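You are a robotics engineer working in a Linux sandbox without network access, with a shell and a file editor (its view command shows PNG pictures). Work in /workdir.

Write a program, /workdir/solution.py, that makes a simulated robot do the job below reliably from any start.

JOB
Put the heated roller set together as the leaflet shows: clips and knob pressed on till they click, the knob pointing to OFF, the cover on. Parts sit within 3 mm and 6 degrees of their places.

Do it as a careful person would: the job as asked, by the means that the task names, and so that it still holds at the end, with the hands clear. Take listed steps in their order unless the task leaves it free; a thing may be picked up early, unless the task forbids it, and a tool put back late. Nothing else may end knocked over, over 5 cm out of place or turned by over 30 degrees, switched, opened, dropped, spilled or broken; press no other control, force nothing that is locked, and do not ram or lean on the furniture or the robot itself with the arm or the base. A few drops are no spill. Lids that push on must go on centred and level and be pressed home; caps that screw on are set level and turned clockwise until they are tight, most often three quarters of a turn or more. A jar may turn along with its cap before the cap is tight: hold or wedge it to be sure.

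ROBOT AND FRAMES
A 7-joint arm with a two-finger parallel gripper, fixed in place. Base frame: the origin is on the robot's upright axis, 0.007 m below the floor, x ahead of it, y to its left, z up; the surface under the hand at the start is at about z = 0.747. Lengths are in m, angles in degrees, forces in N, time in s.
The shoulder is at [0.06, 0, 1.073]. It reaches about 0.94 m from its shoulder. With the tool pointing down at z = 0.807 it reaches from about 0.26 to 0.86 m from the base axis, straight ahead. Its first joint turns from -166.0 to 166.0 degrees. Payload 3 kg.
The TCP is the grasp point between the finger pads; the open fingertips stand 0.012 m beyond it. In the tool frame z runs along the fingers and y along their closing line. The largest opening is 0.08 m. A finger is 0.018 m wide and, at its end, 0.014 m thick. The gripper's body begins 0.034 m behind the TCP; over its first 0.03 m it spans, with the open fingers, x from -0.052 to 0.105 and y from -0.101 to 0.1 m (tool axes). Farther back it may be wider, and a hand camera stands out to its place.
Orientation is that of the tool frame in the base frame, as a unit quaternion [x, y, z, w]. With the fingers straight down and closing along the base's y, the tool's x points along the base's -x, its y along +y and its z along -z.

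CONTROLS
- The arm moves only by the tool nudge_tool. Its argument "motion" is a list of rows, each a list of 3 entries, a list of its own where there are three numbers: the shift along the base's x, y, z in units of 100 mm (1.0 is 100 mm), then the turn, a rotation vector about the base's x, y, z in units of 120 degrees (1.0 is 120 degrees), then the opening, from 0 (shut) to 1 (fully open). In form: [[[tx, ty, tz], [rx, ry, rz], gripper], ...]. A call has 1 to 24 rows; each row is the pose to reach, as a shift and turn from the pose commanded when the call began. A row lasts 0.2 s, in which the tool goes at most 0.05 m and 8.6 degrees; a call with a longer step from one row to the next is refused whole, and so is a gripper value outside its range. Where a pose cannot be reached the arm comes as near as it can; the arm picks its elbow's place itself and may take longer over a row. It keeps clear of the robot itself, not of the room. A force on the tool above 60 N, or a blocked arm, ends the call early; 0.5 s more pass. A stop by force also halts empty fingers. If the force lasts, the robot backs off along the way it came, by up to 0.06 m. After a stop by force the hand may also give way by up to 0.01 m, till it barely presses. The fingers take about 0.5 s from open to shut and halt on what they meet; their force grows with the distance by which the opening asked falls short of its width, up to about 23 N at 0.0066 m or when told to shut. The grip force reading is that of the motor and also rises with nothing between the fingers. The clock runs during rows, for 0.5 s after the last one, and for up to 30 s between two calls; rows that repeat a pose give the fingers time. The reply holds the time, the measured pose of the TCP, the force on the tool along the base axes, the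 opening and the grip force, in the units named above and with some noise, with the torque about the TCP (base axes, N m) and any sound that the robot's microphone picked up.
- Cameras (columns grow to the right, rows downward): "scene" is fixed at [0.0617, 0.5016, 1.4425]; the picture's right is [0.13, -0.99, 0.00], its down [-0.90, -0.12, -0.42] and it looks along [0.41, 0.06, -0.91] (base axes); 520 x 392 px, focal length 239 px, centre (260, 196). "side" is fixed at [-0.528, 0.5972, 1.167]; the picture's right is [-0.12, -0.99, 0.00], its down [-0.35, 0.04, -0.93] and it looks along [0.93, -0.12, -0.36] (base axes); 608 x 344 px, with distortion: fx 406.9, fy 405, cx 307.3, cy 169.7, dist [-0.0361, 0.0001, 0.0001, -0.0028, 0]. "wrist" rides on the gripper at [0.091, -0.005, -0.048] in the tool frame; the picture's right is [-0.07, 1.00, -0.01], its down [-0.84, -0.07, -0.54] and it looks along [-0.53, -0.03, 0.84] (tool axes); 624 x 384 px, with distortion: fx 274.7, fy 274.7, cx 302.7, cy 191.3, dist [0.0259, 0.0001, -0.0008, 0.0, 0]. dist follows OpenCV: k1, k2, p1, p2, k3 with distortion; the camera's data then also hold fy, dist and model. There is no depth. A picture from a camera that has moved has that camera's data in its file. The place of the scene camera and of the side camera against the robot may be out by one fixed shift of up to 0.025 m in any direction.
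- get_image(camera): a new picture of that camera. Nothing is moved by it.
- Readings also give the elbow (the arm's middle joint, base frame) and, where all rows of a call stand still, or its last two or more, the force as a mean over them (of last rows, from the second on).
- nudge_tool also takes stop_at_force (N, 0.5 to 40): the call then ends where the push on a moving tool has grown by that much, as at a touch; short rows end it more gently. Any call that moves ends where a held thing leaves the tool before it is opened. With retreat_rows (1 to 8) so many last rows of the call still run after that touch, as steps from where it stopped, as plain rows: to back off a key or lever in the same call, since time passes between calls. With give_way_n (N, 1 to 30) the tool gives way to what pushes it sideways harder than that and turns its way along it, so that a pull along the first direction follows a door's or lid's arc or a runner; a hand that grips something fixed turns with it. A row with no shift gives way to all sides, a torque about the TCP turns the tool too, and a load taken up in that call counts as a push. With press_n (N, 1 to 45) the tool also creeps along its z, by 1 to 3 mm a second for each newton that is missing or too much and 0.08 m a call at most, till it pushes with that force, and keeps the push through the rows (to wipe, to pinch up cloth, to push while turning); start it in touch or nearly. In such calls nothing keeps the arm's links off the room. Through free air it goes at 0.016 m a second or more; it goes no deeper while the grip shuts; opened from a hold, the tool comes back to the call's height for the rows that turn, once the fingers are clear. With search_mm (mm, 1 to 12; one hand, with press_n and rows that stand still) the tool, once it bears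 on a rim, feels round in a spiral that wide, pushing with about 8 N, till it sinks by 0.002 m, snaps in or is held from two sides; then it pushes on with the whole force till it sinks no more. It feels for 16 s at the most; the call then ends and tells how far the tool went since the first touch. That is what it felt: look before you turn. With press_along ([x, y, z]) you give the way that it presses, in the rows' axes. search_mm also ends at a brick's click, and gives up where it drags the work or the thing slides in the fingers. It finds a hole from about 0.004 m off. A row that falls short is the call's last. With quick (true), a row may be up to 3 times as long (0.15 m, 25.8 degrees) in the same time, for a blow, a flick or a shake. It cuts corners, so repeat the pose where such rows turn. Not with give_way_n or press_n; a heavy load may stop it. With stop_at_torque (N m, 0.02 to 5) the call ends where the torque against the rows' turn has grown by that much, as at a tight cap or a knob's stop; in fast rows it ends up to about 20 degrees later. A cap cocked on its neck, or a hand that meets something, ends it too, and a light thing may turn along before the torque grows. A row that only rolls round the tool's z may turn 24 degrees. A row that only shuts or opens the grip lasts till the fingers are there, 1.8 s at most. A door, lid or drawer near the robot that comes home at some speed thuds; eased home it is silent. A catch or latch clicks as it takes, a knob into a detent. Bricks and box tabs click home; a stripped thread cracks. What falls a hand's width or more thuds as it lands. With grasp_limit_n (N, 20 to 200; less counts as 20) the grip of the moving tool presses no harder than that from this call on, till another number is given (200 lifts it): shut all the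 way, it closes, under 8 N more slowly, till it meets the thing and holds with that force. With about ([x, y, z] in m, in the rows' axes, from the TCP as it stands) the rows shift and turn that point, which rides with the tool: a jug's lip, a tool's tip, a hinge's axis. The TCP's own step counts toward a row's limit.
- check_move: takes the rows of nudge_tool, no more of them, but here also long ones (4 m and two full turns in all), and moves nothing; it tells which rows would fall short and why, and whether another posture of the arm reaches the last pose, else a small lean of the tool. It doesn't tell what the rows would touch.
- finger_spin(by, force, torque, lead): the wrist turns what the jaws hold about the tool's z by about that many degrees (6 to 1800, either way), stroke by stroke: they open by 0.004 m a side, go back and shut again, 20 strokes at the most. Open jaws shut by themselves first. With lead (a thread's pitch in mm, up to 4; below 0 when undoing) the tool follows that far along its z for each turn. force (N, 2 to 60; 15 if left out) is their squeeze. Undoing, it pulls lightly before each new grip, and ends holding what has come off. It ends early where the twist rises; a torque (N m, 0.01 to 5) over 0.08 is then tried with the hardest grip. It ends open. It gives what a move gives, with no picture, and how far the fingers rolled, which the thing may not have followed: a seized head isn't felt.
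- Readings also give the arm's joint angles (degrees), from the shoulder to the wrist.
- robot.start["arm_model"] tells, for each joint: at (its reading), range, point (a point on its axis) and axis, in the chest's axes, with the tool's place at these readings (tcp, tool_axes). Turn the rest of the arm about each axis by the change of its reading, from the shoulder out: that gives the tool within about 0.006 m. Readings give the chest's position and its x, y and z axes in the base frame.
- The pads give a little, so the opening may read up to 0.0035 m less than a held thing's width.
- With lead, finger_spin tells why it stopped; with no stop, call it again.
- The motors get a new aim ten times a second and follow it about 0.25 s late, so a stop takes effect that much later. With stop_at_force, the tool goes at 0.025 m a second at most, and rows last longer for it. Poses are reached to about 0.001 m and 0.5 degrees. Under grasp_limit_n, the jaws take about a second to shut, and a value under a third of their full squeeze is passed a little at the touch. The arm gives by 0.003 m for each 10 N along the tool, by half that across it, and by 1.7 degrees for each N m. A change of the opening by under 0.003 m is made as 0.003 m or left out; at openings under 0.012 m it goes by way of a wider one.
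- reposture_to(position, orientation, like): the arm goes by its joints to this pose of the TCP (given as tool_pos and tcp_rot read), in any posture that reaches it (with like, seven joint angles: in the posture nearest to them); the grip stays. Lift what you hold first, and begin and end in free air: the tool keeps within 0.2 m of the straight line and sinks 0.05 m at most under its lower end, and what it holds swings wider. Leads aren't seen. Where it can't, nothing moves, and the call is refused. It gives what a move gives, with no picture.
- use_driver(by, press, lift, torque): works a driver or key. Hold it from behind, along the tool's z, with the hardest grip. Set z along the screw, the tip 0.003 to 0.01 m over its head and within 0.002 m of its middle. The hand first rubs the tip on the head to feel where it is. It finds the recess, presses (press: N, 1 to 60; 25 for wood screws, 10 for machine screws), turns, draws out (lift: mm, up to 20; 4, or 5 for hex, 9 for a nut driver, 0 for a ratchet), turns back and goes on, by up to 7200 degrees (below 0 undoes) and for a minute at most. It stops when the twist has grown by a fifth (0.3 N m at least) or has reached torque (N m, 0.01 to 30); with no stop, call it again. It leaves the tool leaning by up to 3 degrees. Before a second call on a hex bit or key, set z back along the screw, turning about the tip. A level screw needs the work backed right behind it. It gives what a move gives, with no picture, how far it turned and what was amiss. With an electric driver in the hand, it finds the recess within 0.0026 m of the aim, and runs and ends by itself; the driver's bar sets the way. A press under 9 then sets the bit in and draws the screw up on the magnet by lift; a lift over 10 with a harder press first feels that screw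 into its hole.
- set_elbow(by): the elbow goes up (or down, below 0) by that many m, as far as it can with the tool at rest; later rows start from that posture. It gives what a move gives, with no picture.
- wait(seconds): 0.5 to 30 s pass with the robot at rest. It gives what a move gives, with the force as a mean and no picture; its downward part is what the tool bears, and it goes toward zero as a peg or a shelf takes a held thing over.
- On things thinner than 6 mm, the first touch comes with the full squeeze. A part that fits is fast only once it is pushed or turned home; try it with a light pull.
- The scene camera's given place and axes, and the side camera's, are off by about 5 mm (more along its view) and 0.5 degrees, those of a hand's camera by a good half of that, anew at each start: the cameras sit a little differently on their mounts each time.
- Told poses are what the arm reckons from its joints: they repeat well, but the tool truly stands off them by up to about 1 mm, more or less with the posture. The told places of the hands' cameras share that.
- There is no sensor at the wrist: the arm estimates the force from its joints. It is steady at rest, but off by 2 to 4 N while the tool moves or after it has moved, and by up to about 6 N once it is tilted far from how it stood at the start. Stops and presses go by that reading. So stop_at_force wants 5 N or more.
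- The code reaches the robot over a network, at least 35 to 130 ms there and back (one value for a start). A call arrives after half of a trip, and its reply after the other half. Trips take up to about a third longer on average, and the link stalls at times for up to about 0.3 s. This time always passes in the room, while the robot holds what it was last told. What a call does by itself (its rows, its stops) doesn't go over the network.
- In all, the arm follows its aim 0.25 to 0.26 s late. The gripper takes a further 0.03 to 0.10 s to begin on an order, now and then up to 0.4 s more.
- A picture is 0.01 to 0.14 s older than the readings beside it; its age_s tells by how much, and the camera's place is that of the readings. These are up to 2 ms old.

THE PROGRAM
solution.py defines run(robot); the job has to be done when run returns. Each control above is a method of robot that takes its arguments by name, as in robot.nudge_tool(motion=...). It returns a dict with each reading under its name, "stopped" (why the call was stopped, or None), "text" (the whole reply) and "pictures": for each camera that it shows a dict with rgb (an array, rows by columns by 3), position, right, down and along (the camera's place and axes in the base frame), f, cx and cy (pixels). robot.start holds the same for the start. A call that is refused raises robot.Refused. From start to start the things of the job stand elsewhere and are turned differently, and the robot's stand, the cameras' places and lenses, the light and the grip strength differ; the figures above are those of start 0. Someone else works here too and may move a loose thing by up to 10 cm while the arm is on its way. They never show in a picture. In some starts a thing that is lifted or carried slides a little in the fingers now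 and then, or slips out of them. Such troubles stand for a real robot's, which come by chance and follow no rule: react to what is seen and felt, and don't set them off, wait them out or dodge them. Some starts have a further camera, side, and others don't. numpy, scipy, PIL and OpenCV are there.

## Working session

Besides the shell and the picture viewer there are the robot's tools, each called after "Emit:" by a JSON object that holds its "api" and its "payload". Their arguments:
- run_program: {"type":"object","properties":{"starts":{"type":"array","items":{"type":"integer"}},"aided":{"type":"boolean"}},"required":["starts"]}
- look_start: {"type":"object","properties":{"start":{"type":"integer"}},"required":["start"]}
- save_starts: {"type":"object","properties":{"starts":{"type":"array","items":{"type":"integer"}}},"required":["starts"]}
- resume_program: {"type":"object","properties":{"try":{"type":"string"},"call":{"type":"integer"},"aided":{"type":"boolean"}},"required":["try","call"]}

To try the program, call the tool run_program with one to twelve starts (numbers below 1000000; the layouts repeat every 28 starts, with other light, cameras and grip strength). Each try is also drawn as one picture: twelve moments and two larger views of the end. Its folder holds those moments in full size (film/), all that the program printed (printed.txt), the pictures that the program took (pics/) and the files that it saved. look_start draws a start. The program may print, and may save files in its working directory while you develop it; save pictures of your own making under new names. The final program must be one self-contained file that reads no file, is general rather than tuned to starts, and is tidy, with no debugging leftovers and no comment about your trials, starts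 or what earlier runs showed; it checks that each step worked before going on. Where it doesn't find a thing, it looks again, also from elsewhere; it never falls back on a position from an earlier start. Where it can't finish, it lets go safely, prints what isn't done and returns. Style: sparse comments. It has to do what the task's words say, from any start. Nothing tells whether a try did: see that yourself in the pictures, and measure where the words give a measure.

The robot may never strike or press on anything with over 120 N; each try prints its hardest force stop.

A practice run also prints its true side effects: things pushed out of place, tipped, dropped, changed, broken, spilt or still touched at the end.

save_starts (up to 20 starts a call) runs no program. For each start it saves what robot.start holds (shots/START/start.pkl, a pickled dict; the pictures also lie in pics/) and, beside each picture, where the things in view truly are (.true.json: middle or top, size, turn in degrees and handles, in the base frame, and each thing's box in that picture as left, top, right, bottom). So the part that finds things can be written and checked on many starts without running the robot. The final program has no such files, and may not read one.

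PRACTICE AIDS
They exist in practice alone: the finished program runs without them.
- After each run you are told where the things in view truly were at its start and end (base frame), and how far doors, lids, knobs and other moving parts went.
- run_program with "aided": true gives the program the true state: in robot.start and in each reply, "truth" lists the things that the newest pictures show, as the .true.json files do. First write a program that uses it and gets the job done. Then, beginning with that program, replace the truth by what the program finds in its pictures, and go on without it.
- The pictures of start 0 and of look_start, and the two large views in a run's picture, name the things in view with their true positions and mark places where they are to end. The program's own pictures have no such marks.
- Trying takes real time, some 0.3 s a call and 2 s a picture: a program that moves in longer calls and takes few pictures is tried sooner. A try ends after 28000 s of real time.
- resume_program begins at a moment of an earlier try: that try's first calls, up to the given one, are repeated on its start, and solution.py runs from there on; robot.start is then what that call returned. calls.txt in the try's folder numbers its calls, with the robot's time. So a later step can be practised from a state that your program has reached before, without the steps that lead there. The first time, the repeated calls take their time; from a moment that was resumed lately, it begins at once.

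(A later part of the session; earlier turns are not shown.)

```bash
cd /workdir; cat dev/src/50_arm.py dev/src/60_plan.py
```

```text
# ---------------------------------------------------------------- the arm

class Pose:
    """A tool pose with a level closing line. A positive pitch points the fingers toward the yaw."""

    def __init__(self, p, yaw, pitch=0.0):
        self.p, self.pitch = np.asarray(p, float), pitch
        self.twist = 45 + wrap(yaw - azimuth(self.p) - 45)
        self.yaw = azimuth(self.p) + self.twist
        self.R = turn(Z * yaw) @ turn(Y * (180 - pitch))

    def shifted(self, shift):
        return Pose(self.p + shift, self.yaw, self.pitch)

    def wrist(self, swivel=0.0):
        outward = np.cross(self.R[:, 2], toward(azimuth(self.p) + swivel + 90))
        return self.p - 0.207 * self.R[:, 2] - 0.088 * unit(outward)

    @property
    def reachable(self):
        return -105 < self.twist < 195 and norm(self.wrist() - SHOULDER) < 0.714 and radius(self.p) > 0.24


@functools.lru_cache(None)
def hand_points(gap_mm):
    """Points on the undersides and flanks of the hand, in the tool frame."""
    points = []
    for solid in hand_solids(gap_mm * MM):
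        step = 0.004 if solid.half.max() < 0.016 else 0.009
        cube = np.array(list(itertools.product(*(np.linspace(-1, 1, int(2 * h / step) + 2) for h in solid.half))))
        points.append(solid.centre + solid.half * cube[(np.abs(cube[:, :2]).max(1) == 1) | (cube[:, 2] == 1)])
    return np.concatenate(points)


def hand_at(pose, gap):
    return pose.p + hand_points(round(gap / MM)) @ pose.R.T


def clearance(pose, gap, bodies, ground):
    """The least distance, up to 0.02 m, from the hand and wrist to the bodies and the clutter."""
    hand = hand_at(pose, gap)
    wrist = np.array([pose.wrist(s) for s in (-40, 0, 40)] + [pose.p - d * pose.R[:, 2] for d in (0.15, 0.2, 0.25)])
    least = min(0.02, ground.clearance(hand), ground.clearance(wrist) - 0.05)
    for body in bodies:
        outside = np.abs((hand - body.middle) @ body.R) - body.size / 2
        near = hand[outside.max(1) < least]
        if len(near):
            least = min(least, body.distance(near).min())
        if body.top > wrist[:, 2].min() - 0.075:
            least = min(least, body.distance(wrist).min() - 0.055)
    return least


def between(poses, step, angle):
    """The poses after the first, with as many put between them as the step and angle ask for."""
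    path = []
    for a, b in zip(poses, poses[1:]):
        count = int(max(norm(b.p - a.p) / step, np.hypot(b.yaw - a.yaw, b.pitch - a.pitch) / angle)) + 1
        for k in np.arange(1, count + 1) / count:
            path.append(Pose(a.p + k * (b.p - a.p), a.yaw + k * (b.yaw - a.yaw), a.pitch + k * (b.pitch - a.pitch)))
    return path


class Arm:
    def __init__(self, robot):
        self.robot, self.mount, self.clicks = robot, np.zeros(6), 0
        self.read(robot.start)
        self.opening = self.gap

    def read(self, reply):
        self.p, self.R = np.array(reply["tool_pos"], float), Rotation.from_quat(reply["tcp_rot"]).as_matrix()
        self.gap, self.stopped = reply["finger_gap"], reply.get("stopped")
        self.force = np.array(reply["force"], float)
        self.clicks += any(word in str(reply.get("heard")) for word in ("snap", "click"))
        yaw = heading(self.R[:, 1]) - 90
        self.pose = Pose(self.p, yaw, np.degrees(np.arctan2(self.R[:, 2] @ toward(yaw), -self.R[2, 2])))

    def row(self, shift, rotation):
        return [(shift * 10).tolist(), (rotation / 120).tolist(), float(np.clip(self.opening / 0.08, 0, 1))]

    def rows(self, poses):
        rows, rotation = [], np.zeros(3)
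        for pose in poses:
            short = rotvec(pose.R @ self.R.T)
            rotation = min((short + k * unit(short) for k in (0, -360, 360)), key=lambda r: norm(r - rotation))
            rows.append(self.row(pose.p - self.p, rotation))
        return rows

    def can_reach(self, poses):
        path = between([self.pose] + poses, 1.0, 100)
        try:
            return "fall short" not in self.robot.check_move(motion=self.rows(path[:24]))["text"]
        except self.robot.Refused:
            return False

    def move(self, *goals, step=0.04, **options):
        """Goes through the goals and tells whether the last one was reached."""
        path = between([self.pose, *goals], step, 7.5)
        for k in range(0, len(path), 22):
            piece = path[k:k + 22]
            self.read(self.robot.nudge_tool(motion=self.rows(piece), **options))
            if self.stopped or norm(self.p - piece[-1].p) > 0.006:
                note('halt', str(self.stopped)[:90], (self.p - piece[-1].p) / MM, self.force)  #D
                return False
        return True

    def nudge(self, *shifts, **options):
        """Shifts the commanded pose, which differs from the measured one while the tool presses."""
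        self.read(self.robot.nudge_tool(motion=[self.row(shift, 0 * Z) for shift in shifts], **options))

    def grip(self, opening):
        self.opening = opening
        for _ in range(3):
            before = self.gap
            self.nudge(0 * Z, 0 * Z)
            if abs(self.gap - opening) < 0.002 or opening == 0 and self.gap < before - 0.002:
                break

    def press(self, limit):
        """Pushes down ever harder, giving way sideways, until something clicks or the force reaches the limit."""
        clicks, sunk = self.clicks, np.zeros(3)
        while self.clicks == clicks and self.force[2] < limit and sunk[2] > -0.04:
            shift = at_height(np.clip(0.00015 * self.force, -0.001, 0.001),
                              -np.clip(0.0004 * (limit - self.force[2]), 0.001, 0.004))
            self.nudge(shift)
            note('press', self.p[2] * 1e3 % 100, self.force, self.clicks - clicks)  #D
            if self.stopped:
                return
            sunk += shift
        self.nudge(-sunk / 2, -sunk)

    def view(self):
        view = View(self.robot.get_image(camera="wrist")["pictures"]["wrist"], (self.p, self.R), self.gap)
        view.remount(self.mount)
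        return view


# ---------------------------------------------------------------- planning

CRUISE = 0.125
INNER_RADIUS = 0.68
GRIP_DEPTH = {CLIP: -4.0, KNOB: -3.0, COVER: 4.0}
LYING_GRIP = {CLIP: 18.0, KNOB: 13.0}


def lowest(pose, gap, held=None):
    return min(hand_at(pose, gap)[:, 2].min(), held.carried(pose.p, pose.R).bottom if held else 9.0)


def at_level(pose, z):
    return Pose(at_height(pose.p, z), pose.yaw, pose.pitch)


def squared(body, normal=Y):
    """A body as it ends up against flat faces with this normal. Between the pads it is centred too."""
    inside = normal @ body.R
    if body.shape.is_round:
        inside = inside * ([0, 0, 1] if abs(inside[2]) > 0.7 else [1, 1, 0])
    else:
        inside = inside * (np.abs(inside) == np.abs(inside).max())
    return body.moved(-normal * (body.middle @ normal), swing(body.R @ unit(inside), normal))


def grips(body):
    """Points to grip a body at, each with the tool's yaw and the width between the pads."""
    shape, axis = body.shape, body.R[:, 2]
    if abs(axis[2]) < 0.7:
        point = body.world(Z * LYING_GRIP.get(shape, 45.0) * MM)
        ways = [(point, heading(axis) + a) for a in (0, 180)] + [(body.middle, heading(axis) + a) for a in (90, 270)]
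    else:
        depth = GRIP_DEPTH.get(shape, 6.0) if axis[2] > 0 else 15.0
        point = body.middle + np.sign(axis[2]) * axis * (body.size[2] / 2 - depth * MM)
        ways = [(point, heading(body.R[:, 0]) + a) for a in range(0, 360, 15 if shape.is_round else 180)]
    return [(p, yaw, 2 * (shape.solids[0].half[1] * body.scale if shape is COVER else body.extent(toward(yaw + 90))))
            for p, yaw in ways]


def bringing(held, goal, spin):
    """The tool pose that stands a held body upright at a goal, turned by `spin` against it."""
    pitch = np.degrees(np.arctan2(-held.R[0, 2], -held.R[2, 2]))
    yaw = heading(goal.R[:, 0]) + spin - heading(Pose(goal.p, 0, pitch).R @ held.R[:, 0])
    return Pose(goal.p - Pose(goal.p, yaw, pitch).R @ held.p, yaw, pitch)


class Planner:
    """Chooses poses that are in reach and clear of everything. Options are tuples that begin with a cost."""

    def __init__(self, scene):
        self.scene, self.failed = scene, []

    def cost(self, pose, gap, bodies):
        if not pose.reachable:
            return np.inf
        room = min(clearance(pose.shifted(Z * up), gap, bodies, self.scene.ground) for up in (0, 0.03)) / MM
        stretch = max(0, norm(pose.wrist() - SHOULDER) - 0.69) / MM
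        return np.inf if room < 1 else 25 / room + abs(pose.twist - 20) / 70 + stretch / 5

    def picks(self, body):
        """Options of cost, pose, opening and width."""
        others, options = self.scene.bodies(body), []
        for point, yaw, width in grips(body):
            outward = np.cos(np.radians(yaw - azimuth(point)))
            leans = [0] + [20, 25, 30] * bool(body.tilt > 45)
            if radius(point) > 0.75 and (abs(outward) > 0.8 or not body.spins):
                leans += [np.sign(outward) * lean for lean in (8, 15, 22, 28, 34)]
            for pitch in leans:
                pose = Pose(point, yaw, pitch)
                pose = pose.shifted(Z * max(0, body.bottom + 0.002 - lowest(pose, width)))
                tried = sum(norm(q.p - pose.p) < 0.01 and abs(q.yaw - pose.yaw) < 25 for q in self.failed)
                for spare, risk in ((0.016, 0), (0.009, 2), (0.005, 6)):
                    cost = self.cost(pose, width + spare, others)
                    options.append((cost + risk + abs(pitch) / 6 + 3 * tried, pose, width + spare, width))
                    if cost < 6:
                        break
        return sorted((o for o in options if o[0] < np.inf), key=first)

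    def seatings(self, held, width, goal, others, chosen=None):
        """Options of cost, pose and spin that put a held body on its seat. A spin once chosen is favoured."""
        options = []
        for spin in range(0, 360, 360 if held.shape is KNOB else 15 if held.shape.is_round else 180):
            pose = bringing(held, goal, spin)
            if abs(pose.pitch) < 24:
                cost = self.cost(pose, width + 0.004, others) + abs(pose.pitch) / 6 - 10 * (spin == chosen)
                options.append((cost, pose, spin))
        return sorted((o for o in options if o[0] < np.inf), key=first)

    def pressing(self, goal, yaw):
        """The pose in which the shut fingertips touch the top of a seated part."""
        others = [b for b in self.scene.bodies() if norm(b.p - goal.p) > 0.001]
        poses = [Pose(at_height(goal.p, goal.top + 0.012), heading(goal.R[:, 0]) + spin)
                 for spin in range(0, 360, 15 if goal.shape.is_round else 180)]
        return min(poses, key=lambda q: min(self.cost(q, 0, others), 99) + abs(q.yaw - yaw) / 40)

    def lowered(self, pose, held, width):
        bottom = min(held.carried(pose.p, pose.R).bottom, lowest(pose, width) - 0.002)
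        return pose.shifted(Z * (self.scene.ground.height - bottom))

    def is_free(self, pose, held, width):
        down, others = held.carried(pose.p, pose.R), self.scene.bodies()
        room = min(b.distance(at_height(down.middle, down.bottom)[None])[0] for b in others) - norm(down.size[:2]) / 2
        return room > 0.01 and self.cost(pose, width + 0.014, others) < np.inf

    def level_pitch(self, held):
        """The pitch nearest to straight down at which the held body would rest flat."""
        pitch = np.degrees(np.arctan2(-held.R[0, 2], -held.R[2, 2]))
        return (pitch + 55) % 90 - 55

    def spots(self, body, others):
        """Free places on the table in easy reach, the best first."""
        ground = self.scene.ground
        points = ground.grid[::3, ::3].reshape(-1, 3)
        points = points[(np.abs(radius(points) - 0.55) < 0.18) & (ground.margin(points) > 0.04)]
        size = norm(body.size[:2]) / 2
        edge = ground.margin(points) - size
        room = np.min([b.distance(points) for b in others], 0) - size
        cost = (0.3 / np.clip(room, 0.01, 0.13) + 0.3 / np.clip(edge, 0.01, 0.1) + 4 * norm(points - body.p)
                + 25 * np.maximum(np.abs(radius(points) - 0.5) - 0.05, 0))
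        order = np.argsort(cost)
        return points[order[(room[order] > 0.02) & (edge[order] > 0.02)]]

    def rests(self, body, held, width, pitch, others):
        """Options of cost and pose that set a held body down on the table with the tool at this pitch."""
        options = []
        for rank, spot in enumerate(self.spots(body, others)[:60]):
            for twist in (0, -20, 20) if pitch < -40 else range(-90, 181, 30):
                pose = Pose(spot, azimuth(spot) + twist, pitch)
                down = held.carried(pose.p, pose.R)
                if abs(down.R[2, 2]) < 0.7 and pitch > -40 and down.R[:, 2] @ toward(azimuth(spot)) > -0.8:
                    continue
                pose = self.lowered(pose, held, width)
                options.append((self.cost(pose, width + 0.016, others) + 0.3 * rank, pose))
            if sum(o[0] < 8 for o in options) >= 6:
                break
        return sorted((o for o in options if o[0] < np.inf), key=first)

    def puts(self, body, held, width, goal, pitch, others):
        return self.seatings(held, width, goal, others) if pitch is None else self.rests(body, held, width, pitch, others)

    def transfers(self, body, goal):
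        """Yields a pick, its opening and width, a put and its pitch, which is None for a put on the goal.

        The goal comes first, then tipping a lying part up, then just moving it to an easier place."""
        picks, others = self.picks(body), self.scene.bodies(body)
        tipping = [o for o in picks if body.tilt > 45 and o[1].pitch >= 20
                   and (body.tilt > 135 or body.R[:, 2] @ toward(o[1].yaw) < -0.7)]
        for kind, choice in (("seat", picks * bool(body.tilt < 45)), ("tip", tipping), ("move", picks)):
            for _, pose, opening, width in choice[:8]:
                pitch = {"seat": None, "tip": -55.0, "move": pose.pitch}[kind]
                for put in self.puts(body, body.within(pose.p, pose.R), width, goal, pitch, others)[:2]:
                    yield pose, opening, width, put[1], pitch

    def above(self, pose, held=None):
        """The pose raised until the hand and its load pass over everything."""
        level = max([self.scene.ground.height + CRUISE] + [b.top + 0.025 for b in self.scene.bodies()])
        return pose.shifted(Z * max(0, level - lowest(pose, 0.04, held)))

    def route(self, start, goal, held=None):
        """Up, over and along to above the goal. Long ways and turns keep away from the back of the table."""
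        ends = [self.above(start, held), self.above(goal, held)]
        if norm(ends[1].p[:2] - ends[0].p[:2]) < 0.12 and abs(goal.yaw - start.yaw) < 30:
            return ends
        a, b = (q.shifted(toward(azimuth(q.p)) * min(0, INNER_RADIUS - radius(q.p))) for q in ends)
        middle = (a.p + b.p) / 2
        middle += toward(azimuth(middle)) * max(0, 0.38 - radius(middle))
        return [ends[0], a, Pose(middle, (a.yaw + b.yaw) / 2), b, ends[1]]
```

```bash
cd /workdir; cat dev/src/70_job.py; cat dev/wrap.py; cat dev/ds.py; cat dev/show.py
```

```text
# ---------------------------------------------------------------- the job

STEPS = ([(ROLLERS[c], (x, y, DECK_TOP)) for colour in ("pink", "blue", "yellow") for c, x, y in POSTS if c == colour]
         + [(CLIP, (x, y, BODY_TOP)) for x, y in BAYS] + [(KNOB, (*SHAFT, COLLAR_TOP)), (COVER, (0, 26, BODY_TOP))])
ENTRY = {CLIP: RAIL_TOP, KNOB: SHAFT_TOP, COVER: DECK_TOP + 62}


class Unfinished(Exception):
    """The job cannot go on."""


class Setback(Exception):
    """A transfer failed and has to be planned anew."""


def overview(base, offset=0.0):
    """Poses on a near and a far arc from which the wrist camera sees the whole table."""
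    return [Pose(SHOULDER + r * toward(angle), angle + 3 * offset, -10)
            for r, angles in ((0.38, (-36, 0, 36)), (0.6, (42, 22, 2, -18, -36)))
            for angle in azimuth(base.p) + offset + np.array(angles)]


def around(point, floor):
    """Poses from which the wrist camera sees a place from several sides."""
    centre = at_height(SHOULDER + np.clip(radius(point), 0.36, INNER_RADIUS) * toward(azimuth(point)), floor + 0.2)
    return [Pose(centre, azimuth(point) + twist, -10) for twist in (0, -80, 80, 165)]


class Job:
    def __init__(self, robot):
        self.robot, self.arm = robot, Arm(robot)
        self.scene = self.planner = None
        self.width = 0.0

    def first_sight(self):
        arm = self.arm
        facing = azimuth(arm.p)
        for turned in (None, 0, 25, -25, 50, -50):
            if turned is not None:
                arm.move(Pose(SHOULDER + 0.4 * toward(facing + turned), facing + turned, -5))
            base = (find_base(arm.view(), 0.74, 0.97)
                    or find_base(View(self.robot.get_image(camera="scene")["pictures"]["scene"]), 0.74, 0.97))
            if base:
                return base
        raise Unfinished("the base was not found")

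    def view_from(self, pose):
        self.arm.move(pose)
        return self.arm.view()

    def survey(self):
        """Finds the base, calibrates the wrist camera on it and finds the loose parts."""
        arm = self.arm
        for _ in range(3):
            arm.opening = 0.08
            base = self.first_sight()
            views = [self.view_from(pose) for pose in overview(base)]
            high = sorted(views, key=lambda v: -len(Outline(v, base).uv))[:4]
            base = find_base(high[0], 0.74, 0.97) or base
            base, arm.mount, quality = calibrate(high, base)
            note('coarse', base, base.scale, arm.mount, quality)  #D
            if quality < 0.5:
                continue
            facing, close = azimuth(base.p), []
            centre = base.p + Z * 0.155 - toward(facing) * max(0, radius(base.p) - 0.66)
            for yaw, pitch, back in ((150, -15, 0), (75, 0, 0.04), (-75, -15, 0), (0, -25, 0), (0, 15, 0.08)):
                close.append(self.view_from(Pose(centre - back * toward(facing + yaw), facing + yaw, pitch)))
            base, arm.mount, quality = calibrate(close + high[:3], base)
            note('fine', base, base.scale, arm.mount, quality)  #D
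            if quality > 0.5:
                break
            arm.move(Pose(SHOULDER + 0.5 * toward(facing), facing))
        else:
            raise Unfinished("the base could not be measured")
        for view in views:
            view.remount(arm.mount)
        self.scene = Scene(base, Ground(views, base))
        self.planner = Planner(self.scene)
        self.scene.search(views, any_way=False)
        self.scene.search(views, any_way=True)
        self.scene.ground.explain(self.scene.loose)

    def move(self, *goals, **options):
        """Moves the arm and makes sure that a held part is still in the fingers."""
        arm, scene = self.arm, self.scene
        arrived = arm.move(*goals, **options)
        if scene.held and arm.stopped:
            arm.nudge(0 * Z)
        if scene.held and arm.gap < min(0.008, self.width - 0.006):
            scene.held, scene.last_lost = None, arm.p
            raise Setback("a part slipped out of the fingers")
        return arrived

    def travel(self, goal):
        """Goes to above a pose, with the fingers wide open if they are empty."""
        arm, held = self.arm, self.scene.held
        for _ in range(3):
            clear = self.planner.above(arm.pose, held)
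            if clear.p[2] > arm.p[2] + 0.005 and not self.move(clear, step=0.02):
                continue
            if not held:
                arm.opening = 0.08
            if self.move(*self.planner.route(arm.pose, goal, held)[1:]):
                return
        raise Setback("the arm did not get through")

    def look(self, doubt=False):
        """Takes a picture and brings the scene up to date with it."""
        scene, view = self.scene, self.arm.view()
        if scene.held:
            scene.follow_held(view, doubt)
        if not scene.follow_base(view):
            back = self.arm.pose
            self.relocate_base()
            self.travel(back)
        for body in list(scene.loose):
            scene.replace(body, scene.follow(view, body))
        scene.search([view], any_way=True)
        keep(view, scene)  #D
        return view

    def relocate_base(self):
        scene = self.scene
        for pose in sorted(overview(scene.base), key=lambda q: norm(q.p - scene.base.p)):
            self.travel(pose)
            view = self.arm.view()
            base = find_base(view, scene.ground.height, scene.base.scale)
            if base:
                ray = unit(base.p - view.eye)
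                scene.base = base.moved(ray * (scene.ground.height - base.p[2]) / ray[2])
            if scene.follow_base(view) and evidence([view], scene.base, ()):
                return
        raise Unfinished("the base was lost from sight")

    def find_missing(self, shape):
        """Looks where a part was last known, and over the whole table if no part of this shape is left."""
        scene = self.scene
        poses = around(scene.last_lost, scene.ground.height) if scene.last_lost is not None else []
        if not self.nearest(shape, self.arm.p):
            poses += overview(scene.base, 9) + overview(scene.base, -9)
        for pose in poses:
            if scene.missing():
                self.travel(pose)
                self.look()
        scene.last_lost = None

    def nearest(self, shape, point):
        return min((b for b in self.scene.loose if b.shape is shape), key=lambda b: norm(b.middle - point), default=None)

    def plan(self, body, goal):
        for pick, opening, width, put, pitch in self.planner.transfers(body, goal):
            held = body.within(pick.p, pick.R)
            way = self.planner.route(self.arm.pose, pick) + [pick] + self.planner.route(pick, put, held) + [put]
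            if self.arm.can_reach(way):
                note('plan', body.shape.name, body, pick, round((opening - width) / MM), put, pitch)  #D
                return pick, opening, width, pitch
            note('out of reach', pick, put)  #D
        self.travel(around(body.p, self.scene.ground.height)[0])
        self.look()
        raise Setback("there is no safe way to take it")

    def pick(self, body, pose, opening):
        arm, scene = self.arm, self.scene
        self.travel(pose)
        self.look()
        seen = self.nearest(body.shape, body.middle)
        turned = rotvec(seen.R @ body.R.T) if seen and not (body.spins and seen.spins) else 0 * Z
        if not seen or norm(seen.middle - body.middle) > 0.006 or norm(turned) > 10:
            raise Setback("the part is not where it was")
        pose = Pose(seen.middle + turn(turned) @ (pose.p - body.middle), pose.yaw + turned[2], pose.pitch)
        if clearance(pose, opening, scene.bodies(seen), scene.ground) < 0.0005:
            raise Setback("something is in the way")
        arm.opening = opening
        if self.move(pose.shifted(Z * 0.035), step=0.02) and self.move(pose, step=0.005, stop_at_force=8):
            arm.grip(0)
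            note('gripped', round((arm.gap - self.width) / MM, 1), (arm.p - pose.p) / MM, arm.force)  #D
            if -0.005 < arm.gap - self.width < 0.003:
                scene.replace(seen, None)
                scene.held = squared(seen.within(arm.p, arm.R))
                return
            arm.grip(opening)
        self.planner.failed.append(pose)
        raise Setback("the part could not be gripped")

    def release(self, spare):
        arm, scene = self.arm, self.scene
        body, scene.held = scene.held.carried(arm.p, arm.R), None
        arm.grip(max(self.width, arm.gap) + spare)
        return body

    def set_down(self, pitch):
        """Puts the held part on a free place of the table."""
        arm, scene, planner = self.arm, self.scene, self.planner
        for _ in range(3):
            options = planner.rests(scene.held.carried(arm.p, arm.R), scene.held, self.width, pitch, scene.bodies())
            pose = next((q for _, q in options[:12] if arm.can_reach(planner.route(arm.pose, q, scene.held) + [q])), None)
            if not pose:
                pitch = 0.0
                continue
            self.travel(pose)
            self.look()
            if planner.is_free(pose, scene.held, self.width):
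                break
        else:
            raise Unfinished("there is no free place on the table")
        pose = planner.lowered(pose, scene.held, self.width)
        if self.move(pose.shifted(Z * 0.02), step=0.02):
            self.move(pose, step=0.004, stop_at_force=8)
        scene.loose.append(resting(squared(self.release(0.014), Z), scene.ground.height))

    def insert(self, seat):
        """Lowers the held part onto its seat and lets go. False if it would not go on."""
        arm, scene = self.arm, self.scene
        lead = ENTRY.get(seat.shape, POST_TOP) * MM * seat.scale - seat.p[2]
        spin, misses = None, 0
        for _ in range(12):
            options = self.planner.seatings(scene.held, self.width, scene.on_base(seat), scene.bodies(), spin)
            if not options or misses > 3:
                return False
            _, pose, spin = options[0]
            hover = pose.shifted(Z * (lead + 0.008))
            if norm((hover.p - arm.p)[:2]) > 0.015 or abs(hover.yaw - arm.pose.yaw) > 10:
                self.travel(hover)
            elif norm(hover.p - arm.p) > 0.003:
                self.move(at_level(hover, arm.p[2]), hover, step=0.02)
            else:
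                self.move(hover)
                if self.lower(pose, lead, seat.shape, feel=misses >= 2):
                    self.release(0.004)
                    scene.mounted.append(seat)
                    return True
                misses += 1
                self.move(at_level(arm.pose, hover.p[2]), step=0.01)
            self.look(doubt=misses > 0)
        return False

    def lower(self, pose, lead, shape, feel):
        """Lowers the held part to a pose and tells whether it went on far enough to be let go."""
        arm = self.arm
        enough = {CLIP: 0.006, KNOB: 0.0045, COVER: 0.0025}.get(shape, 0.02)
        for _ in range(3):
            before = arm.p[2]
            self.move(pose.shifted(Z * -0.0005), step=0.004, stop_at_force=12)
            left = arm.p[2] - pose.p[2]
            note('lowered', (arm.p - pose.p) / MM, arm.force)  #D
            if left < 0.003 or before - arm.p[2] < 0.002 or left > lead - 0.003:
                break
            pose = at_level(arm.pose, pose.p[2])
        if left > enough and feel:
            arm.nudge(0 * Z, 0 * Z, press_n=8, search_mm=4)
            left = arm.p[2] - pose.p[2]
            note('felt', (arm.p - pose.p) / MM, arm.force, arm.stopped)  #D
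        return left < enough

    def press_home(self, seat):
        """Presses a part on its seat with the shut fingertips."""
        arm, scene = self.arm, self.scene
        goal = scene.on_base(seat)
        pose = self.planner.pressing(goal, arm.pose.yaw)
        self.travel(pose)
        arm.grip(0)
        self.move(pose.shifted(Z * 0.014), step=0.02)
        self.move(pose.shifted(Z * -0.002), step=0.003, stop_at_force=8)
        note('touch', (arm.p - pose.p) / MM, arm.force)  #D
        arm.press(54)

    def confirm(self, seat):
        """Looks at a seat, if need be from several sides. A part that is not seen there counts as missing."""
        scene = self.scene
        for pose in [self.arm.pose] + around(scene.on_base(seat).p, scene.ground.height):
            self.travel(pose)
            if scene.seated(self.look(), seat):
                return
        scene.mounted.remove(seat)
        scene.last_lost = scene.on_base(seat).p
        raise Setback("the part is not on its seat")

    def fetch(self, seat):
        """Makes one transfer that brings a part onto the seat or nearer to that."""
        scene = self.scene
        self.find_missing(seat.shape)
        body = self.nearest(seat.shape, self.arm.p)
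        if not body:
            raise Unfinished(f"no {seat.shape.name} was found")
        pose, opening, self.width, pitch = self.plan(body, scene.on_base(seat))
        self.pick(body, pose, opening)
        if pitch is not None:
            self.set_down(pitch)
        elif not self.insert(seat):
            raise Setback("the part would not go on")

    def mount(self, shape, place):
        arm, scene = self.arm, self.scene
        seat = Body(shape, np.array(place) * MM * scene.base.scale, EYE, scene.base.scale)
        clicks, trouble = arm.clicks, "it was moved too often"
        for _ in range(14):
            try:
                if scene.held:
                    self.set_down(self.planner.level_pitch(scene.held))
                if seat not in scene.mounted:
                    clicks = arm.clicks
                    self.fetch(seat)
                if seat in scene.mounted:
                    self.confirm(seat)
                    if shape not in (CLIP, KNOB) or arm.clicks > clicks:
                        return
                    self.press_home(seat)
                    trouble = "it did not click"
            except Setback as setback:
                trouble = setback
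                note('SETBACK', shape.name, setback)  #D
        raise Unfinished(f"the {shape.name} could not be put on: {trouble}")


def run(robot):
    job = Job(robot)
    try:
        job.survey()
        for shape, place in STEPS:
            job.mount(shape, place)
        print("The roller set is put together.")
    except Unfinished as trouble:
        print("Not done:", trouble)


# ---- dev wrapper
import pickle, time, re, traceback
LOG, NOTES, KEPT = [], [], []
def _fmt(x):
    if isinstance(x, Body): return 'B(%.4f %.4f %.4f t%.0f y%.0f)' % (*x.middle, x.tilt, heading(x.R[:, 0]))
    if isinstance(x, Pose): return 'P(r%.2f az%.0f z%.3f tw%.0f p%.0f)' % (radius(x.p), azimuth(x.p), x.p[2], x.twist, x.pitch)
    if isinstance(x, np.ndarray): return '[' + ' '.join(('%.1f' if np.abs(x).max() > .02 and len(x) < 6 else '%.3f') % v for v in x) + ']'
    if isinstance(x, (float, np.floating)): return '%.3g' % x
    return str(x)
def note(*a): NOTES.append('%d ' % len(LOG) + ' '.join(map(_fmt, a)))
def sound(t): return ' '.join(l for l in t.split('\n') if re.search('click|thud|sound|crack', l))[:100]
def keep(view, scene): KEPT.append((len(LOG), view.eye, view.axes, [(b.shape.name, b.p, b.R, b.scale) for b in scene.bodies(view=view)], bool(scene.held)))
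class _Proxy:
    def __init__(s, r): s.r, s.start, s.Refused = r, r.start, r.Refused
    def __getattr__(s, n):
        def f(**k):
            try: out = getattr(s.r, n)(**k)
            except s.r.Refused as e: note('REFUSED', n, e); raise
            LOG.append((n, k, {**out, 'pictures': {c: {**p, 'rgb': cv2.imencode('.png', p['rgb'])[1]} for c, p in out.get('pictures', {}).items()}}))
            if out.get('heard'): note('HEARD', out['heard'])
            return out
        return f
_run = run
def run(robot):
    t0 = time.time(); c0 = time.process_time()
    try: _run(_Proxy(robot))
    except Exception: print(traceback.format_exc()[-900:])
    note('real %.0f cpu %.0f' % (time.time() - t0, time.process_time() - c0))
    open('notes.txt', 'w').write('\n'.join(NOTES) + '\n')
    pickle.dump((robot.start, LOG, KEPT), open('log.pkl', 'wb'))
from common import *
import glob as _g
from scipy.spatial import ConvexHull
exec(''.join(open(f).read() for f in sorted(_g.glob('/workdir/dev/src/*.py'))))
STARTS=[2,3,5,6,10,11,13,19,20,24,27,31]
def data(s,kinds,run=7):
    L=pickle.load(open(f'/workdir/runs/{run:03d}_start{s}/log.pkl','rb'))
    return [View(r['pictures']['wrist'],(np.array(r['pose']['tool_pos']),Rotation.from_quat(r['pose']['tcp_rot']).as_matrix()),r['pose']['finger_gap']) for n,r in L if n in kinds]
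def tbase(s,shape):
    t=[t for t in truth(s) if 'base' in t['name']][0]
    c=[t for t in truth(s) if 'cover' in t['name']][0]
    return Body(shape,t['centre'][:2]+[t['foot_top_z'][0]],turn(Z*t['yaw']),(t['size'][0]+t['size'][1]+c['size'][0])/(.260+.188+.2456))
def overlay(view,bodies,others=(),zoom=3,half=None,centre=None,size=None):
    im=(255*(view.rgb/255)**.7).astype(np.uint8)
    if half is None: M=np.array([[zoom,0,0],[0,zoom,0.]]); sz=(int(im.shape[1]*zoom),int(im.shape[0]*zoom))
    else:
        c=view.project(bodies[0].middle if centre is None else centre); zoom=size/2/half
        M=np.array([[-zoom,0,size/2+c[0]*zoom],[0,-zoom,size/2+c[1]*zoom]]); sz=(size,size)
    im=cv2.warpAffine(im,M,sz,flags=cv2.INTER_CUBIC)
    for b in bodies:
        o=Outline(view,b,[q for q in list(bodies)+list(others) if q is not b])
        if len(o.uv)==0: continue
        off,w=o.match(2.)
        for uv,d,k in zip(o.uv@M[:,:2].T+M[:,2],off,w):
            cv2.circle(im,(int(uv[0]*16),int(uv[1]*16)),12,(0,255,0) if abs(d)<1.2 and k>.3 else (255,0,0),-1,cv2.LINE_AA,4)
    return im
def sview(s,cam='wrist'):
    st=load(s); p=st['pictures'].get(cam)
    if p is None: return None
    return View(p,(np.array(st['tool_pos']),Rotation.from_quat(st['tcp_rot']).as_matrix()),st['finger_gap']) if cam=='wrist' else View(p)
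def tbodies(s):
    b=tbase(s,BASE); out=[b]
    for t in truth(s):
        n=t['name']; R=turn(Z*t['yaw']); c=np.array(t['centre'])
        if 'base' in n: continue
        if 'clip' in n: R=R@turn(X*90); out.append(Body(CLIP,c-R@Z*.017*b.scale,R,b.scale))
        else: out.append(Body(KNOB if 'knob' in n else COVER if 'cover' in n else ROLLERS[n.split()[0]],at_height(c,b.p[2]),R,b.scale))
    return out
def pixrays(v):
    h,w=v.rgb.shape[:2]; uv=np.stack(np.meshgrid(np.arange(w),np.arange(h)),-1).reshape(-1,1,2).astype(float)
    K=np.array([[v.focal[0],0,v.centre[0]],[0,v.focal[1],v.centre[1]],[0,0,1]])
    xy=cv2.undistortPoints(uv,K,v.dist)[:,0]
    return unit(np.c_[xy,np.ones(len(xy))]@v.axes.T)
def note(*a): pass
SH={s.name:s for s in [BASE,*PARTS]}
class Run:
    def __init__(s,name):
        s.dir=glob.glob(f'/workdir/runs/{name}')[0]; s.start,s.log,s.kept=pickle.load(open(s.dir+'/log.pkl','rb'))
    def pose(s,n):
        for k in range(n-1,-1,-1):
            if 'tool_pos' in s.log[k][2]: return s.log[k][2]
        return s.start
    def view(s,n):
        "n = call number (1-based) of a get_image"
        (c,p),=s.log[n-1][2]['pictures'].items(); p={**p,'rgb':cv2.imdecode(p['rgb'],1)}; r=s.pose(n)
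        if c!='wrist': return View(p)
        v=View(p,(np.array(r['tool_pos']),Rotation.from_quat(r['tcp_rot']).as_matrix()),r['finger_gap']); v.bodies=[]
        for k in s.kept:
            if k[0]==n: v.eye,v.axes=k[1:3]; v.bodies=[Body(SH[a],*b) for a,*b in k[3]]; v.held=k[4]
        return v
    def pics(s): return [k+1 for k,l in enumerate(s.log) if l[0]=='get_image']
    def truth(s,n,name=''): return [t for t in s.log[n-1][2].get('truth',[]) if name in t['name']]
from ds import *
import sys
r=Run(sys.argv[1]); ims=[]
for a in sys.argv[2:]:
    n=max(k for k in r.pics() if k<=int(a.rstrip('r'))); v=r.view(n)
    im=np.ascontiguousarray(overlay(v,[] if a[-1]=='r' else v.bodies,zoom=1.1)[::-1,::-1]); cv2.putText(im,str(n),(5,20),0,.7,(255,255,0),2); ims.append(im)
save('a.png',grid(ims,2))
```

```bash
cd /workdir; cat dev/common.py; cat dev/tdet.py; ls runs; nproc; free -g
```

```text
import os; os.environ["OPENBLAS_NUM_THREADS"]="1"
import pickle, json, numpy as np, cv2, os, glob
def load(s):
    return pickle.load(open(f'/workdir/shots/{s}/start.pkl','rb'))
def truth(s):
    out=[]
    for c in ('scene','wrist','side'):
        p=f'/workdir/shots/{s}/pics/000_{c}.true.json'
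        if os.path.exists(p):
            for t in json.load(open(p))['things']:
                if not any(o['name']==t['name'] and o['centre']==t['centre'] for o in out): out.append(t)
    return out
def save(name,img): cv2.imwrite('/workdir/tmp/'+name,np.ascontiguousarray(img[...,::-1]) if img.ndim==3 else img)
def grid(ims,n):
    h=max(i.shape[0] for i in ims); w=max(i.shape[1] for i in ims)
    rows=(len(ims)+n-1)//n
    o=np.zeros((rows*h,n*w,3),np.uint8)
    for k,i in enumerate(ims):
        if i.ndim==2: i=np.dstack([i]*3)
        o[k//n*h:k//n*h+i.shape[0],k%n*w:k%n*w+i.shape[1]]=i
    return o
def proj(p,X):
    X=np.asarray(X,float)-p['position']
    z=X@p['along']; x=X@p['right']/z; y=X@p['down']/z
    k=p.get('dist',np.zeros(5)); r=x*x+y*y; f=1+k[0]*r+k[1]*r*r+k[4]*r**3
    xd=x*f+2*k[2]*x*y+k[3]*(r+2*x*x); yd=y*f+k[2]*(r+2*y*y)+2*k[3]*x*y
    return np.stack([xd*p['f']+p['cx'],yd*p.get('fy',p['f'])+p['cy']],-1)
def crop(p,X,half,size,gamma=.7,flip=True):
    u,v=proj(p,X); s=size/(2*half)*(-1 if flip else 1)
    M=np.array([[s,0,size/2-u*s],[0,s,size/2-v*s]])
    o=cv2.warpAffine(p['rgb'],M,(size,size),flags=cv2.INTER_CUBIC)
    return (255*(o/255.)**gamma).astype(np.uint8)
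def log(run):
    d=glob.glob(f'/workdir/runs/{run:03d}_*')[0]
    return pickle.load(open(d+'/log.pkl','rb'))
def ray(p,uv):
    K=np.array([[p['f'],0,p['cx']],[0,p.get('fy',p['f']),p['cy']],[0,0,1]])
    x,y=cv2.undistortPoints(np.array([[uv]],float),K,np.array(p.get('dist',np.zeros(5))))[0,0]
    d=p['along']+x*p['right']+y*p['down']; return d/np.linalg.norm(d)
def tri(ps,uvs):
    A=np.zeros((3,3));b=np.zeros(3)
    for p,uv in zip(ps,uvs):
        if uv is None: continue
        d=ray(p,uv); M=np.eye(3)-np.outer(d,d); A+=M;b+=M@p['position']
    return np.linalg.solve(A,b)
np.set_printoptions(precision=3,suppress=True,linewidth=200)
from ds import *
import time,sys,collections
from multiprocessing import Pool
cal=pickle.load(open('cal.pkl','rb'))
def one(s):
    V=data(s,['survey']); [v.remount(cal[s][3]) for v in V]
    base=Body(BASE,*cal[s][:3]); T=tbodies(s); t0=time.time()
    sc=Scene(base,Ground(V,base)); sc.search(V,False); out=[]
    for b in sc.loose:
        t=min([t for t in T if t.shape is b.shape],key=lambda t:norm(t.middle-b.middle)); d=norm(t.middle-b.middle)
        if d>.003: out.append((b.shape.name,round(d*1e3)))
        if b.shape is KNOB:
            v=data(s,['knob'])[0]; v.remount(cal[s][3]); c=sc.follow(v,b)
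            out.append(('knob yaw',rotvec(b.R@t.R.T)[2].round(1).item(),c and rotvec(c.R@t.R.T)[2].round(1).item()))
    sc.ground.explain(sc.loose)
    print(s,{k.name:v for k,v in sc.missing().items()},out,round(time.time()-t0,1))
    g=sc.ground; return np.dstack([np.clip(g.rise*1000,0,255),g.bare*200,np.clip(g.margins*1500,0,255)]).astype(np.uint8)[80:,60:][::-1,::-1]
if __name__=='__main__':
    save('a.png',grid(Pool(2).map(one,STARTS),6))
003_start1
004_start1
005_start1
006_start10
006_start20
007_start10
007_start11
007_start13
007_start19
007_start2
007_start20
007_start24
007_start27
007_start3
007_start31
007_start5
007_start6
011_start6
012_start13
012_start2
012_start20
012_start23
012_start24
012_start3
2
               total        used        free      shared  buff/cache   available
Mem:               3           0           3           0           0           3
Swap:              0           0           0
```

View /workdir/start0/pics/000_scene.png

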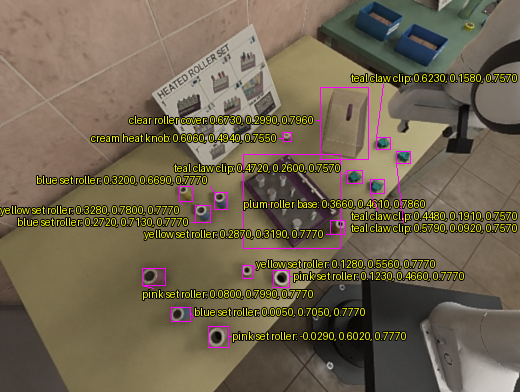

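View /workdir/start0/pics/000_wrist.png

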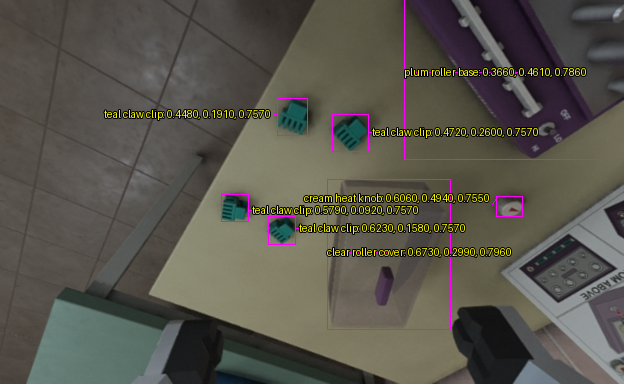

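```bash
cd /workdir; for s in 2 3 13 20 23 24; do echo == $s; wc -l runs/012_start$s/notes.txt; grep -c . runs/012_start$s/calls.txt; tail -n 3 runs/012_start$s/notes.txt; cat runs/012_start$s/printed.txt | tail -n 2; done; head -n 60 runs/012_start13/notes.txt
```

```text
== 2
214 runs/012_start2/notes.txt
642
635 gripped -1.2 [-0.1 -0.3 -0.1] [1.7 0.4 -1.3]
639 held [-0.9 -0.1 0.0] 0 [-1.1 -0.1 0.2] 0.1 [-11.8 0.0 5.4] -22.6 [1.0, 1.0, 0.59]
642 real 1006 cpu 108
Not done: the knob could not be put on: a part slipped out of the fingers
== 3
171 runs/012_start3/notes.txt
407
405 SETBACK knob there is no safe way to take it
407 SETBACK knob there is no safe way to take it
407 real 770 cpu 118
Not done: the knob could not be put on: there is no safe way to take it
== 13
187 runs/012_start13/notes.txt
571
567 held [-0.4 -0.1 0.0] 0 [-0.8 -0.1 0.4] 0.7 [-8.7 -0.0 4.8] -16.9 [0.97, 1.0, 0.8]
569 halt stopped in row 5: the force on the tool changed by as much as was asked; the commanded pos [-0.4 -0.4 -0.2] [2.2 0.5 0.3]
571 real 900 cpu 95
Not done: the knob could not be put on: it was moved too often
== 20
83 runs/012_start20/notes.txt
141
141 lost pink roller 0.85 0.9 B(0.6019 0.0650 0.7710 t0 y-0)
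141 SETBACK pink roller the part is not where it was
141 real 441 cpu 159
Not done: the pink roller could not be put on: the part is not where it was
== 23
189 runs/012_start23/notes.txt
469
467 SETBACK cover there is no safe way to take it
469 SETBACK cover there is no safe way to take it
469 real 903 cpu 167
Not done: the cover could not be put on: there is no safe way to take it
== 24
118 runs/012_start24/notes.txt
417
410 gripped 0 [0.1 0.3 0.5] [0.8 -0.1 1.5]
414 held [-0.8 0.4 -0.0] -0 [-0.0 0.5 -1.7] -1.6 [-0.0 0.4 -1.6] -1.5 [0.83, 0.85, 0.85]
417 real 921 cpu 266
Not done: the yellow roller could not be put on: it was moved too often
17 coarse B(0.5439 0.2943 0.7906 t0 y138) 0.973 [-0.000 0.000 -0.000 -0.044 -0.191 0.111] 0.806
28 fine B(0.5444 0.2956 0.7889 t0 y138) 0.975 [-0.001 0.001 0.000 -0.042 -0.212 0.057] 0.806
28 found cover 2.19 B(0.7963 0.0534 0.7991 t0 y140)
28 found clip 2.49 B(0.5811 0.0963 0.7607 t90 y-141)
28 found clip 2.46 B(0.6439 -0.1440 0.7607 t90 y-44)
28 found clip 2.4 B(0.4654 0.1764 0.7607 t90 y-82)
28 found clip 2.3 B(0.5952 -0.0521 0.7607 t90 y73)
28 found pink roller 2.54 B(0.2685 0.3981 0.7803 t0 y0)
28 found pink roller 2.54 B(0.4996 0.5015 0.7803 t0 y0)
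28 found pink roller 2.51 B(0.4292 0.6476 0.7803 t0 y-0)
28 found blue roller 2.56 B(0.2258 0.6645 0.7803 t0 y-0)
28 found blue roller 2.53 B(0.2903 0.5677 0.7803 t0 y0)
28 found blue roller 2.49 B(0.3963 0.5505 0.7803 t0 y0)
28 found yellow roller 2.32 B(0.2289 0.5576 0.7803 t0 y0)
28 found yellow roller 2.3 B(0.4584 0.4372 0.7803 t0 y0)
28 found yellow roller 2.26 B(0.5399 0.5541 0.7803 t0 y0)
28 found knob 2.34 B(0.3570 0.2795 0.7581 t0 y-179)
29 plan pink roller B(0.4996 0.5015 0.7803 t0 y0) P(r0.67 az49 z0.804 tw26 p0) 16 P(r0.55 az21 z0.842 tw27 p0) None
31 lost yellow roller 0.79 0.85 B(0.4584 0.4372 0.7803 t0 y0)
34 gripped -0.6 [0.3 -0.3 0.2] [0.7 1.3 2.9]
37 held [-0.7 -0.3 -0.0] -0 [-0.3 -0.6 -1.1] -0.9 [0.6 -0.4 -3.2] -2.4 [0.55, 0.69, 0.75]
37 found yellow roller 2.42 B(0.4582 0.4376 0.7803 t0 y-0)
39 held [-0.7 -0.2 -0.0] 0 [-0.4 -0.2 -0.5] -0.1 [-1.0 -0.3 1.2] 1.1 [0.75, 0.77, 0.8]
41 halt stopped in row 13: the force on the tool changed by as much as was asked; the commanded po [-0.5 -0.5 3.0] [1.3 -1.4 1.7]
42 lowered [-0.5 -0.5 2.5] [0.8 -2.2 2.0]
46 seated 1.58 [0.1 1.5 0.0] -4.87e-10 0.831
47 plan pink roller B(0.2685 0.3981 0.7803 t0 y0) P(r0.45 az62 z0.804 tw13 p0) 16 P(r0.51 az33 z0.842 tw16 p0) None
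52 gripped -0.4 [0.2 0.2 -0.5] [1.9 -1.6 0.7]
55 held [-1.0 -0.1 -0.0] 0 [-0.3 -0.0 -1.4] -0.8 [1.4 0.3 -5.2] -3.4 [0.66, 0.74, 0.66]
57 held [0.4 0.2 -0.0] 0 [1.1 0.3 -1.2] -0.8 [1.1 0.2 -1.2] -0.8 [0.64, 0.82, 0.81]
59 lowered [-0.8 0.2 0.1] [0.5 -0.9 4.6]
63 seated 1.59 [0.4 0.8 0.0] -2.21e-10 0.837
64 plan pink roller B(0.4292 0.6471 0.7803 t0 y-0) P(r0.75 az60 z0.804 tw15 p0) 16 P(r0.50 az39 z0.842 tw54 p-0) None
69 gripped -0.1 [-0.0 -0.8 -0.1] [0.8 0.4 1.1]
72 held [0.7 0.1 0.0] -0 [0.8 0.2 -0.8] -0.9 [0.8 0.1 -0.8] -0.9 [0.7, 0.84, 0.84]
74 held [-0.8 -0.3 -0.0] 0 [-0.5 -0.3 -0.3] -0.1 [-0.5 -0.2 -0.2] -0 [0.84, 0.83, 0.83]
76 lowered [0.2 0.1 0.0] [0.9 -1.1 3.4]
80 seated 1.57 [-0.4 0.7 0.0] -6.56e-10 0.882
81 plan blue roller B(0.3959 0.5504 0.7803 t0 y0) P(r0.64 az59 z0.804 tw16 p0) 16 P(r0.53 az27 z0.842 tw-23 p-0) None
86 gripped -0.7 [-0.6 -0.5 -0.4] [1.2 -0.5 0.2]
89 held [-0.7 0.1 -0.0] -0 [-0.4 0.2 -1.3] -1.3 [-0.4 0.2 -1.3] -1.3 [0.7, 0.8, 0.8]
91 held [-0.1 -0.2 -0.0] 0 [1.1 -0.2 -1.7] -1 [1.1 -0.1 -1.8] -1 [0.64, 0.73, 0.75]
93 lowered [0.3 -0.4 -0.9] [1.9 0.2 0.9]
97 seated 1.6 [0.4 1.4 0.0] 7.4e-11 0.89
98 plan blue roller B(0.2898 0.5660 0.7803 t0 y-0) P(r0.61 az68 z0.804 tw-23 p0) 16 P(r0.58 az27 z0.842 tw21 p-0) None
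103 gripped -0.7 [-0.4 -0.1 -0.0] [-0.3 0.0 -0.5]
106 held [-0.3 -0.2 0.0] -0 [0.2 -0.3 -1.4] -1.2 [0.2 -0.3 -1.4] -1.2 [0.68, 0.85, 0.85]
108 held [0.2 0.0 0.0] -0 [-0.0 0.0 0.1] -0.1 [-0.1 0.1 0.2] -0.1 [0.8, 0.78, 0.78]
110 lowered [-0.2 -0.2 0.6] [1.1 -1.8 5.2]
114 seated 1.6 [-0.0 1.3 0.0] 2.83e-10 0.9
115 plan blue roller B(0.2255 0.6632 0.7803 t0 y-0) P(r0.68 az76 z0.804 tw14 p0) 16 P(r0.56 az36 z0.842 tw12 p-0) None
120 gripped -0.7 [-0.4 -0.9 -0.7] [3.2 -0.5 -0.4]
123 held [-0.5 -0.1 -0.0] -0 [-0.1 -0.1 -1.4] -1.4 [-0.0 -0.1 -1.4] -1.4 [0.72, 0.88, 0.88]
125 held [0.4 0.1 -0.0] -0 [0.6 0.1 -0.3] -0.2 [0.6 0.1 -0.3] -0.2 [0.84, 0.87, 0.87]
127 lowered [-0.3 -0.1 0.3] [0.6 -2.4 3.9]
131 seated 1.6 [0.1 1.0 0.0] 3.4e-10 0.903
132 plan yellow roller B(0.4583 0.4366 0.7803 t0 y-0) P(r0.59 az48 z0.804 tw12 p0) 16 P(r0.60 az23 z0.842 tw-20 p-0) None
137 gripped -0.9 [0.1 -0.0 -0.7] [0.3 0.1 1.6]
140 held [-0.2 0.6 -0.0] -0 [0.4 0.6 -1.5] -1.5 [0.5 0.4 -1.5] -1.5 [0.65, 0.8, 0.79]
142 held [0.1 -0.1 0.0] -0 [-0.2 -0.1 0.2] 0 [-0.3 -0.1 0.3] 0.1 [0.75, 0.76, 0.76]
```

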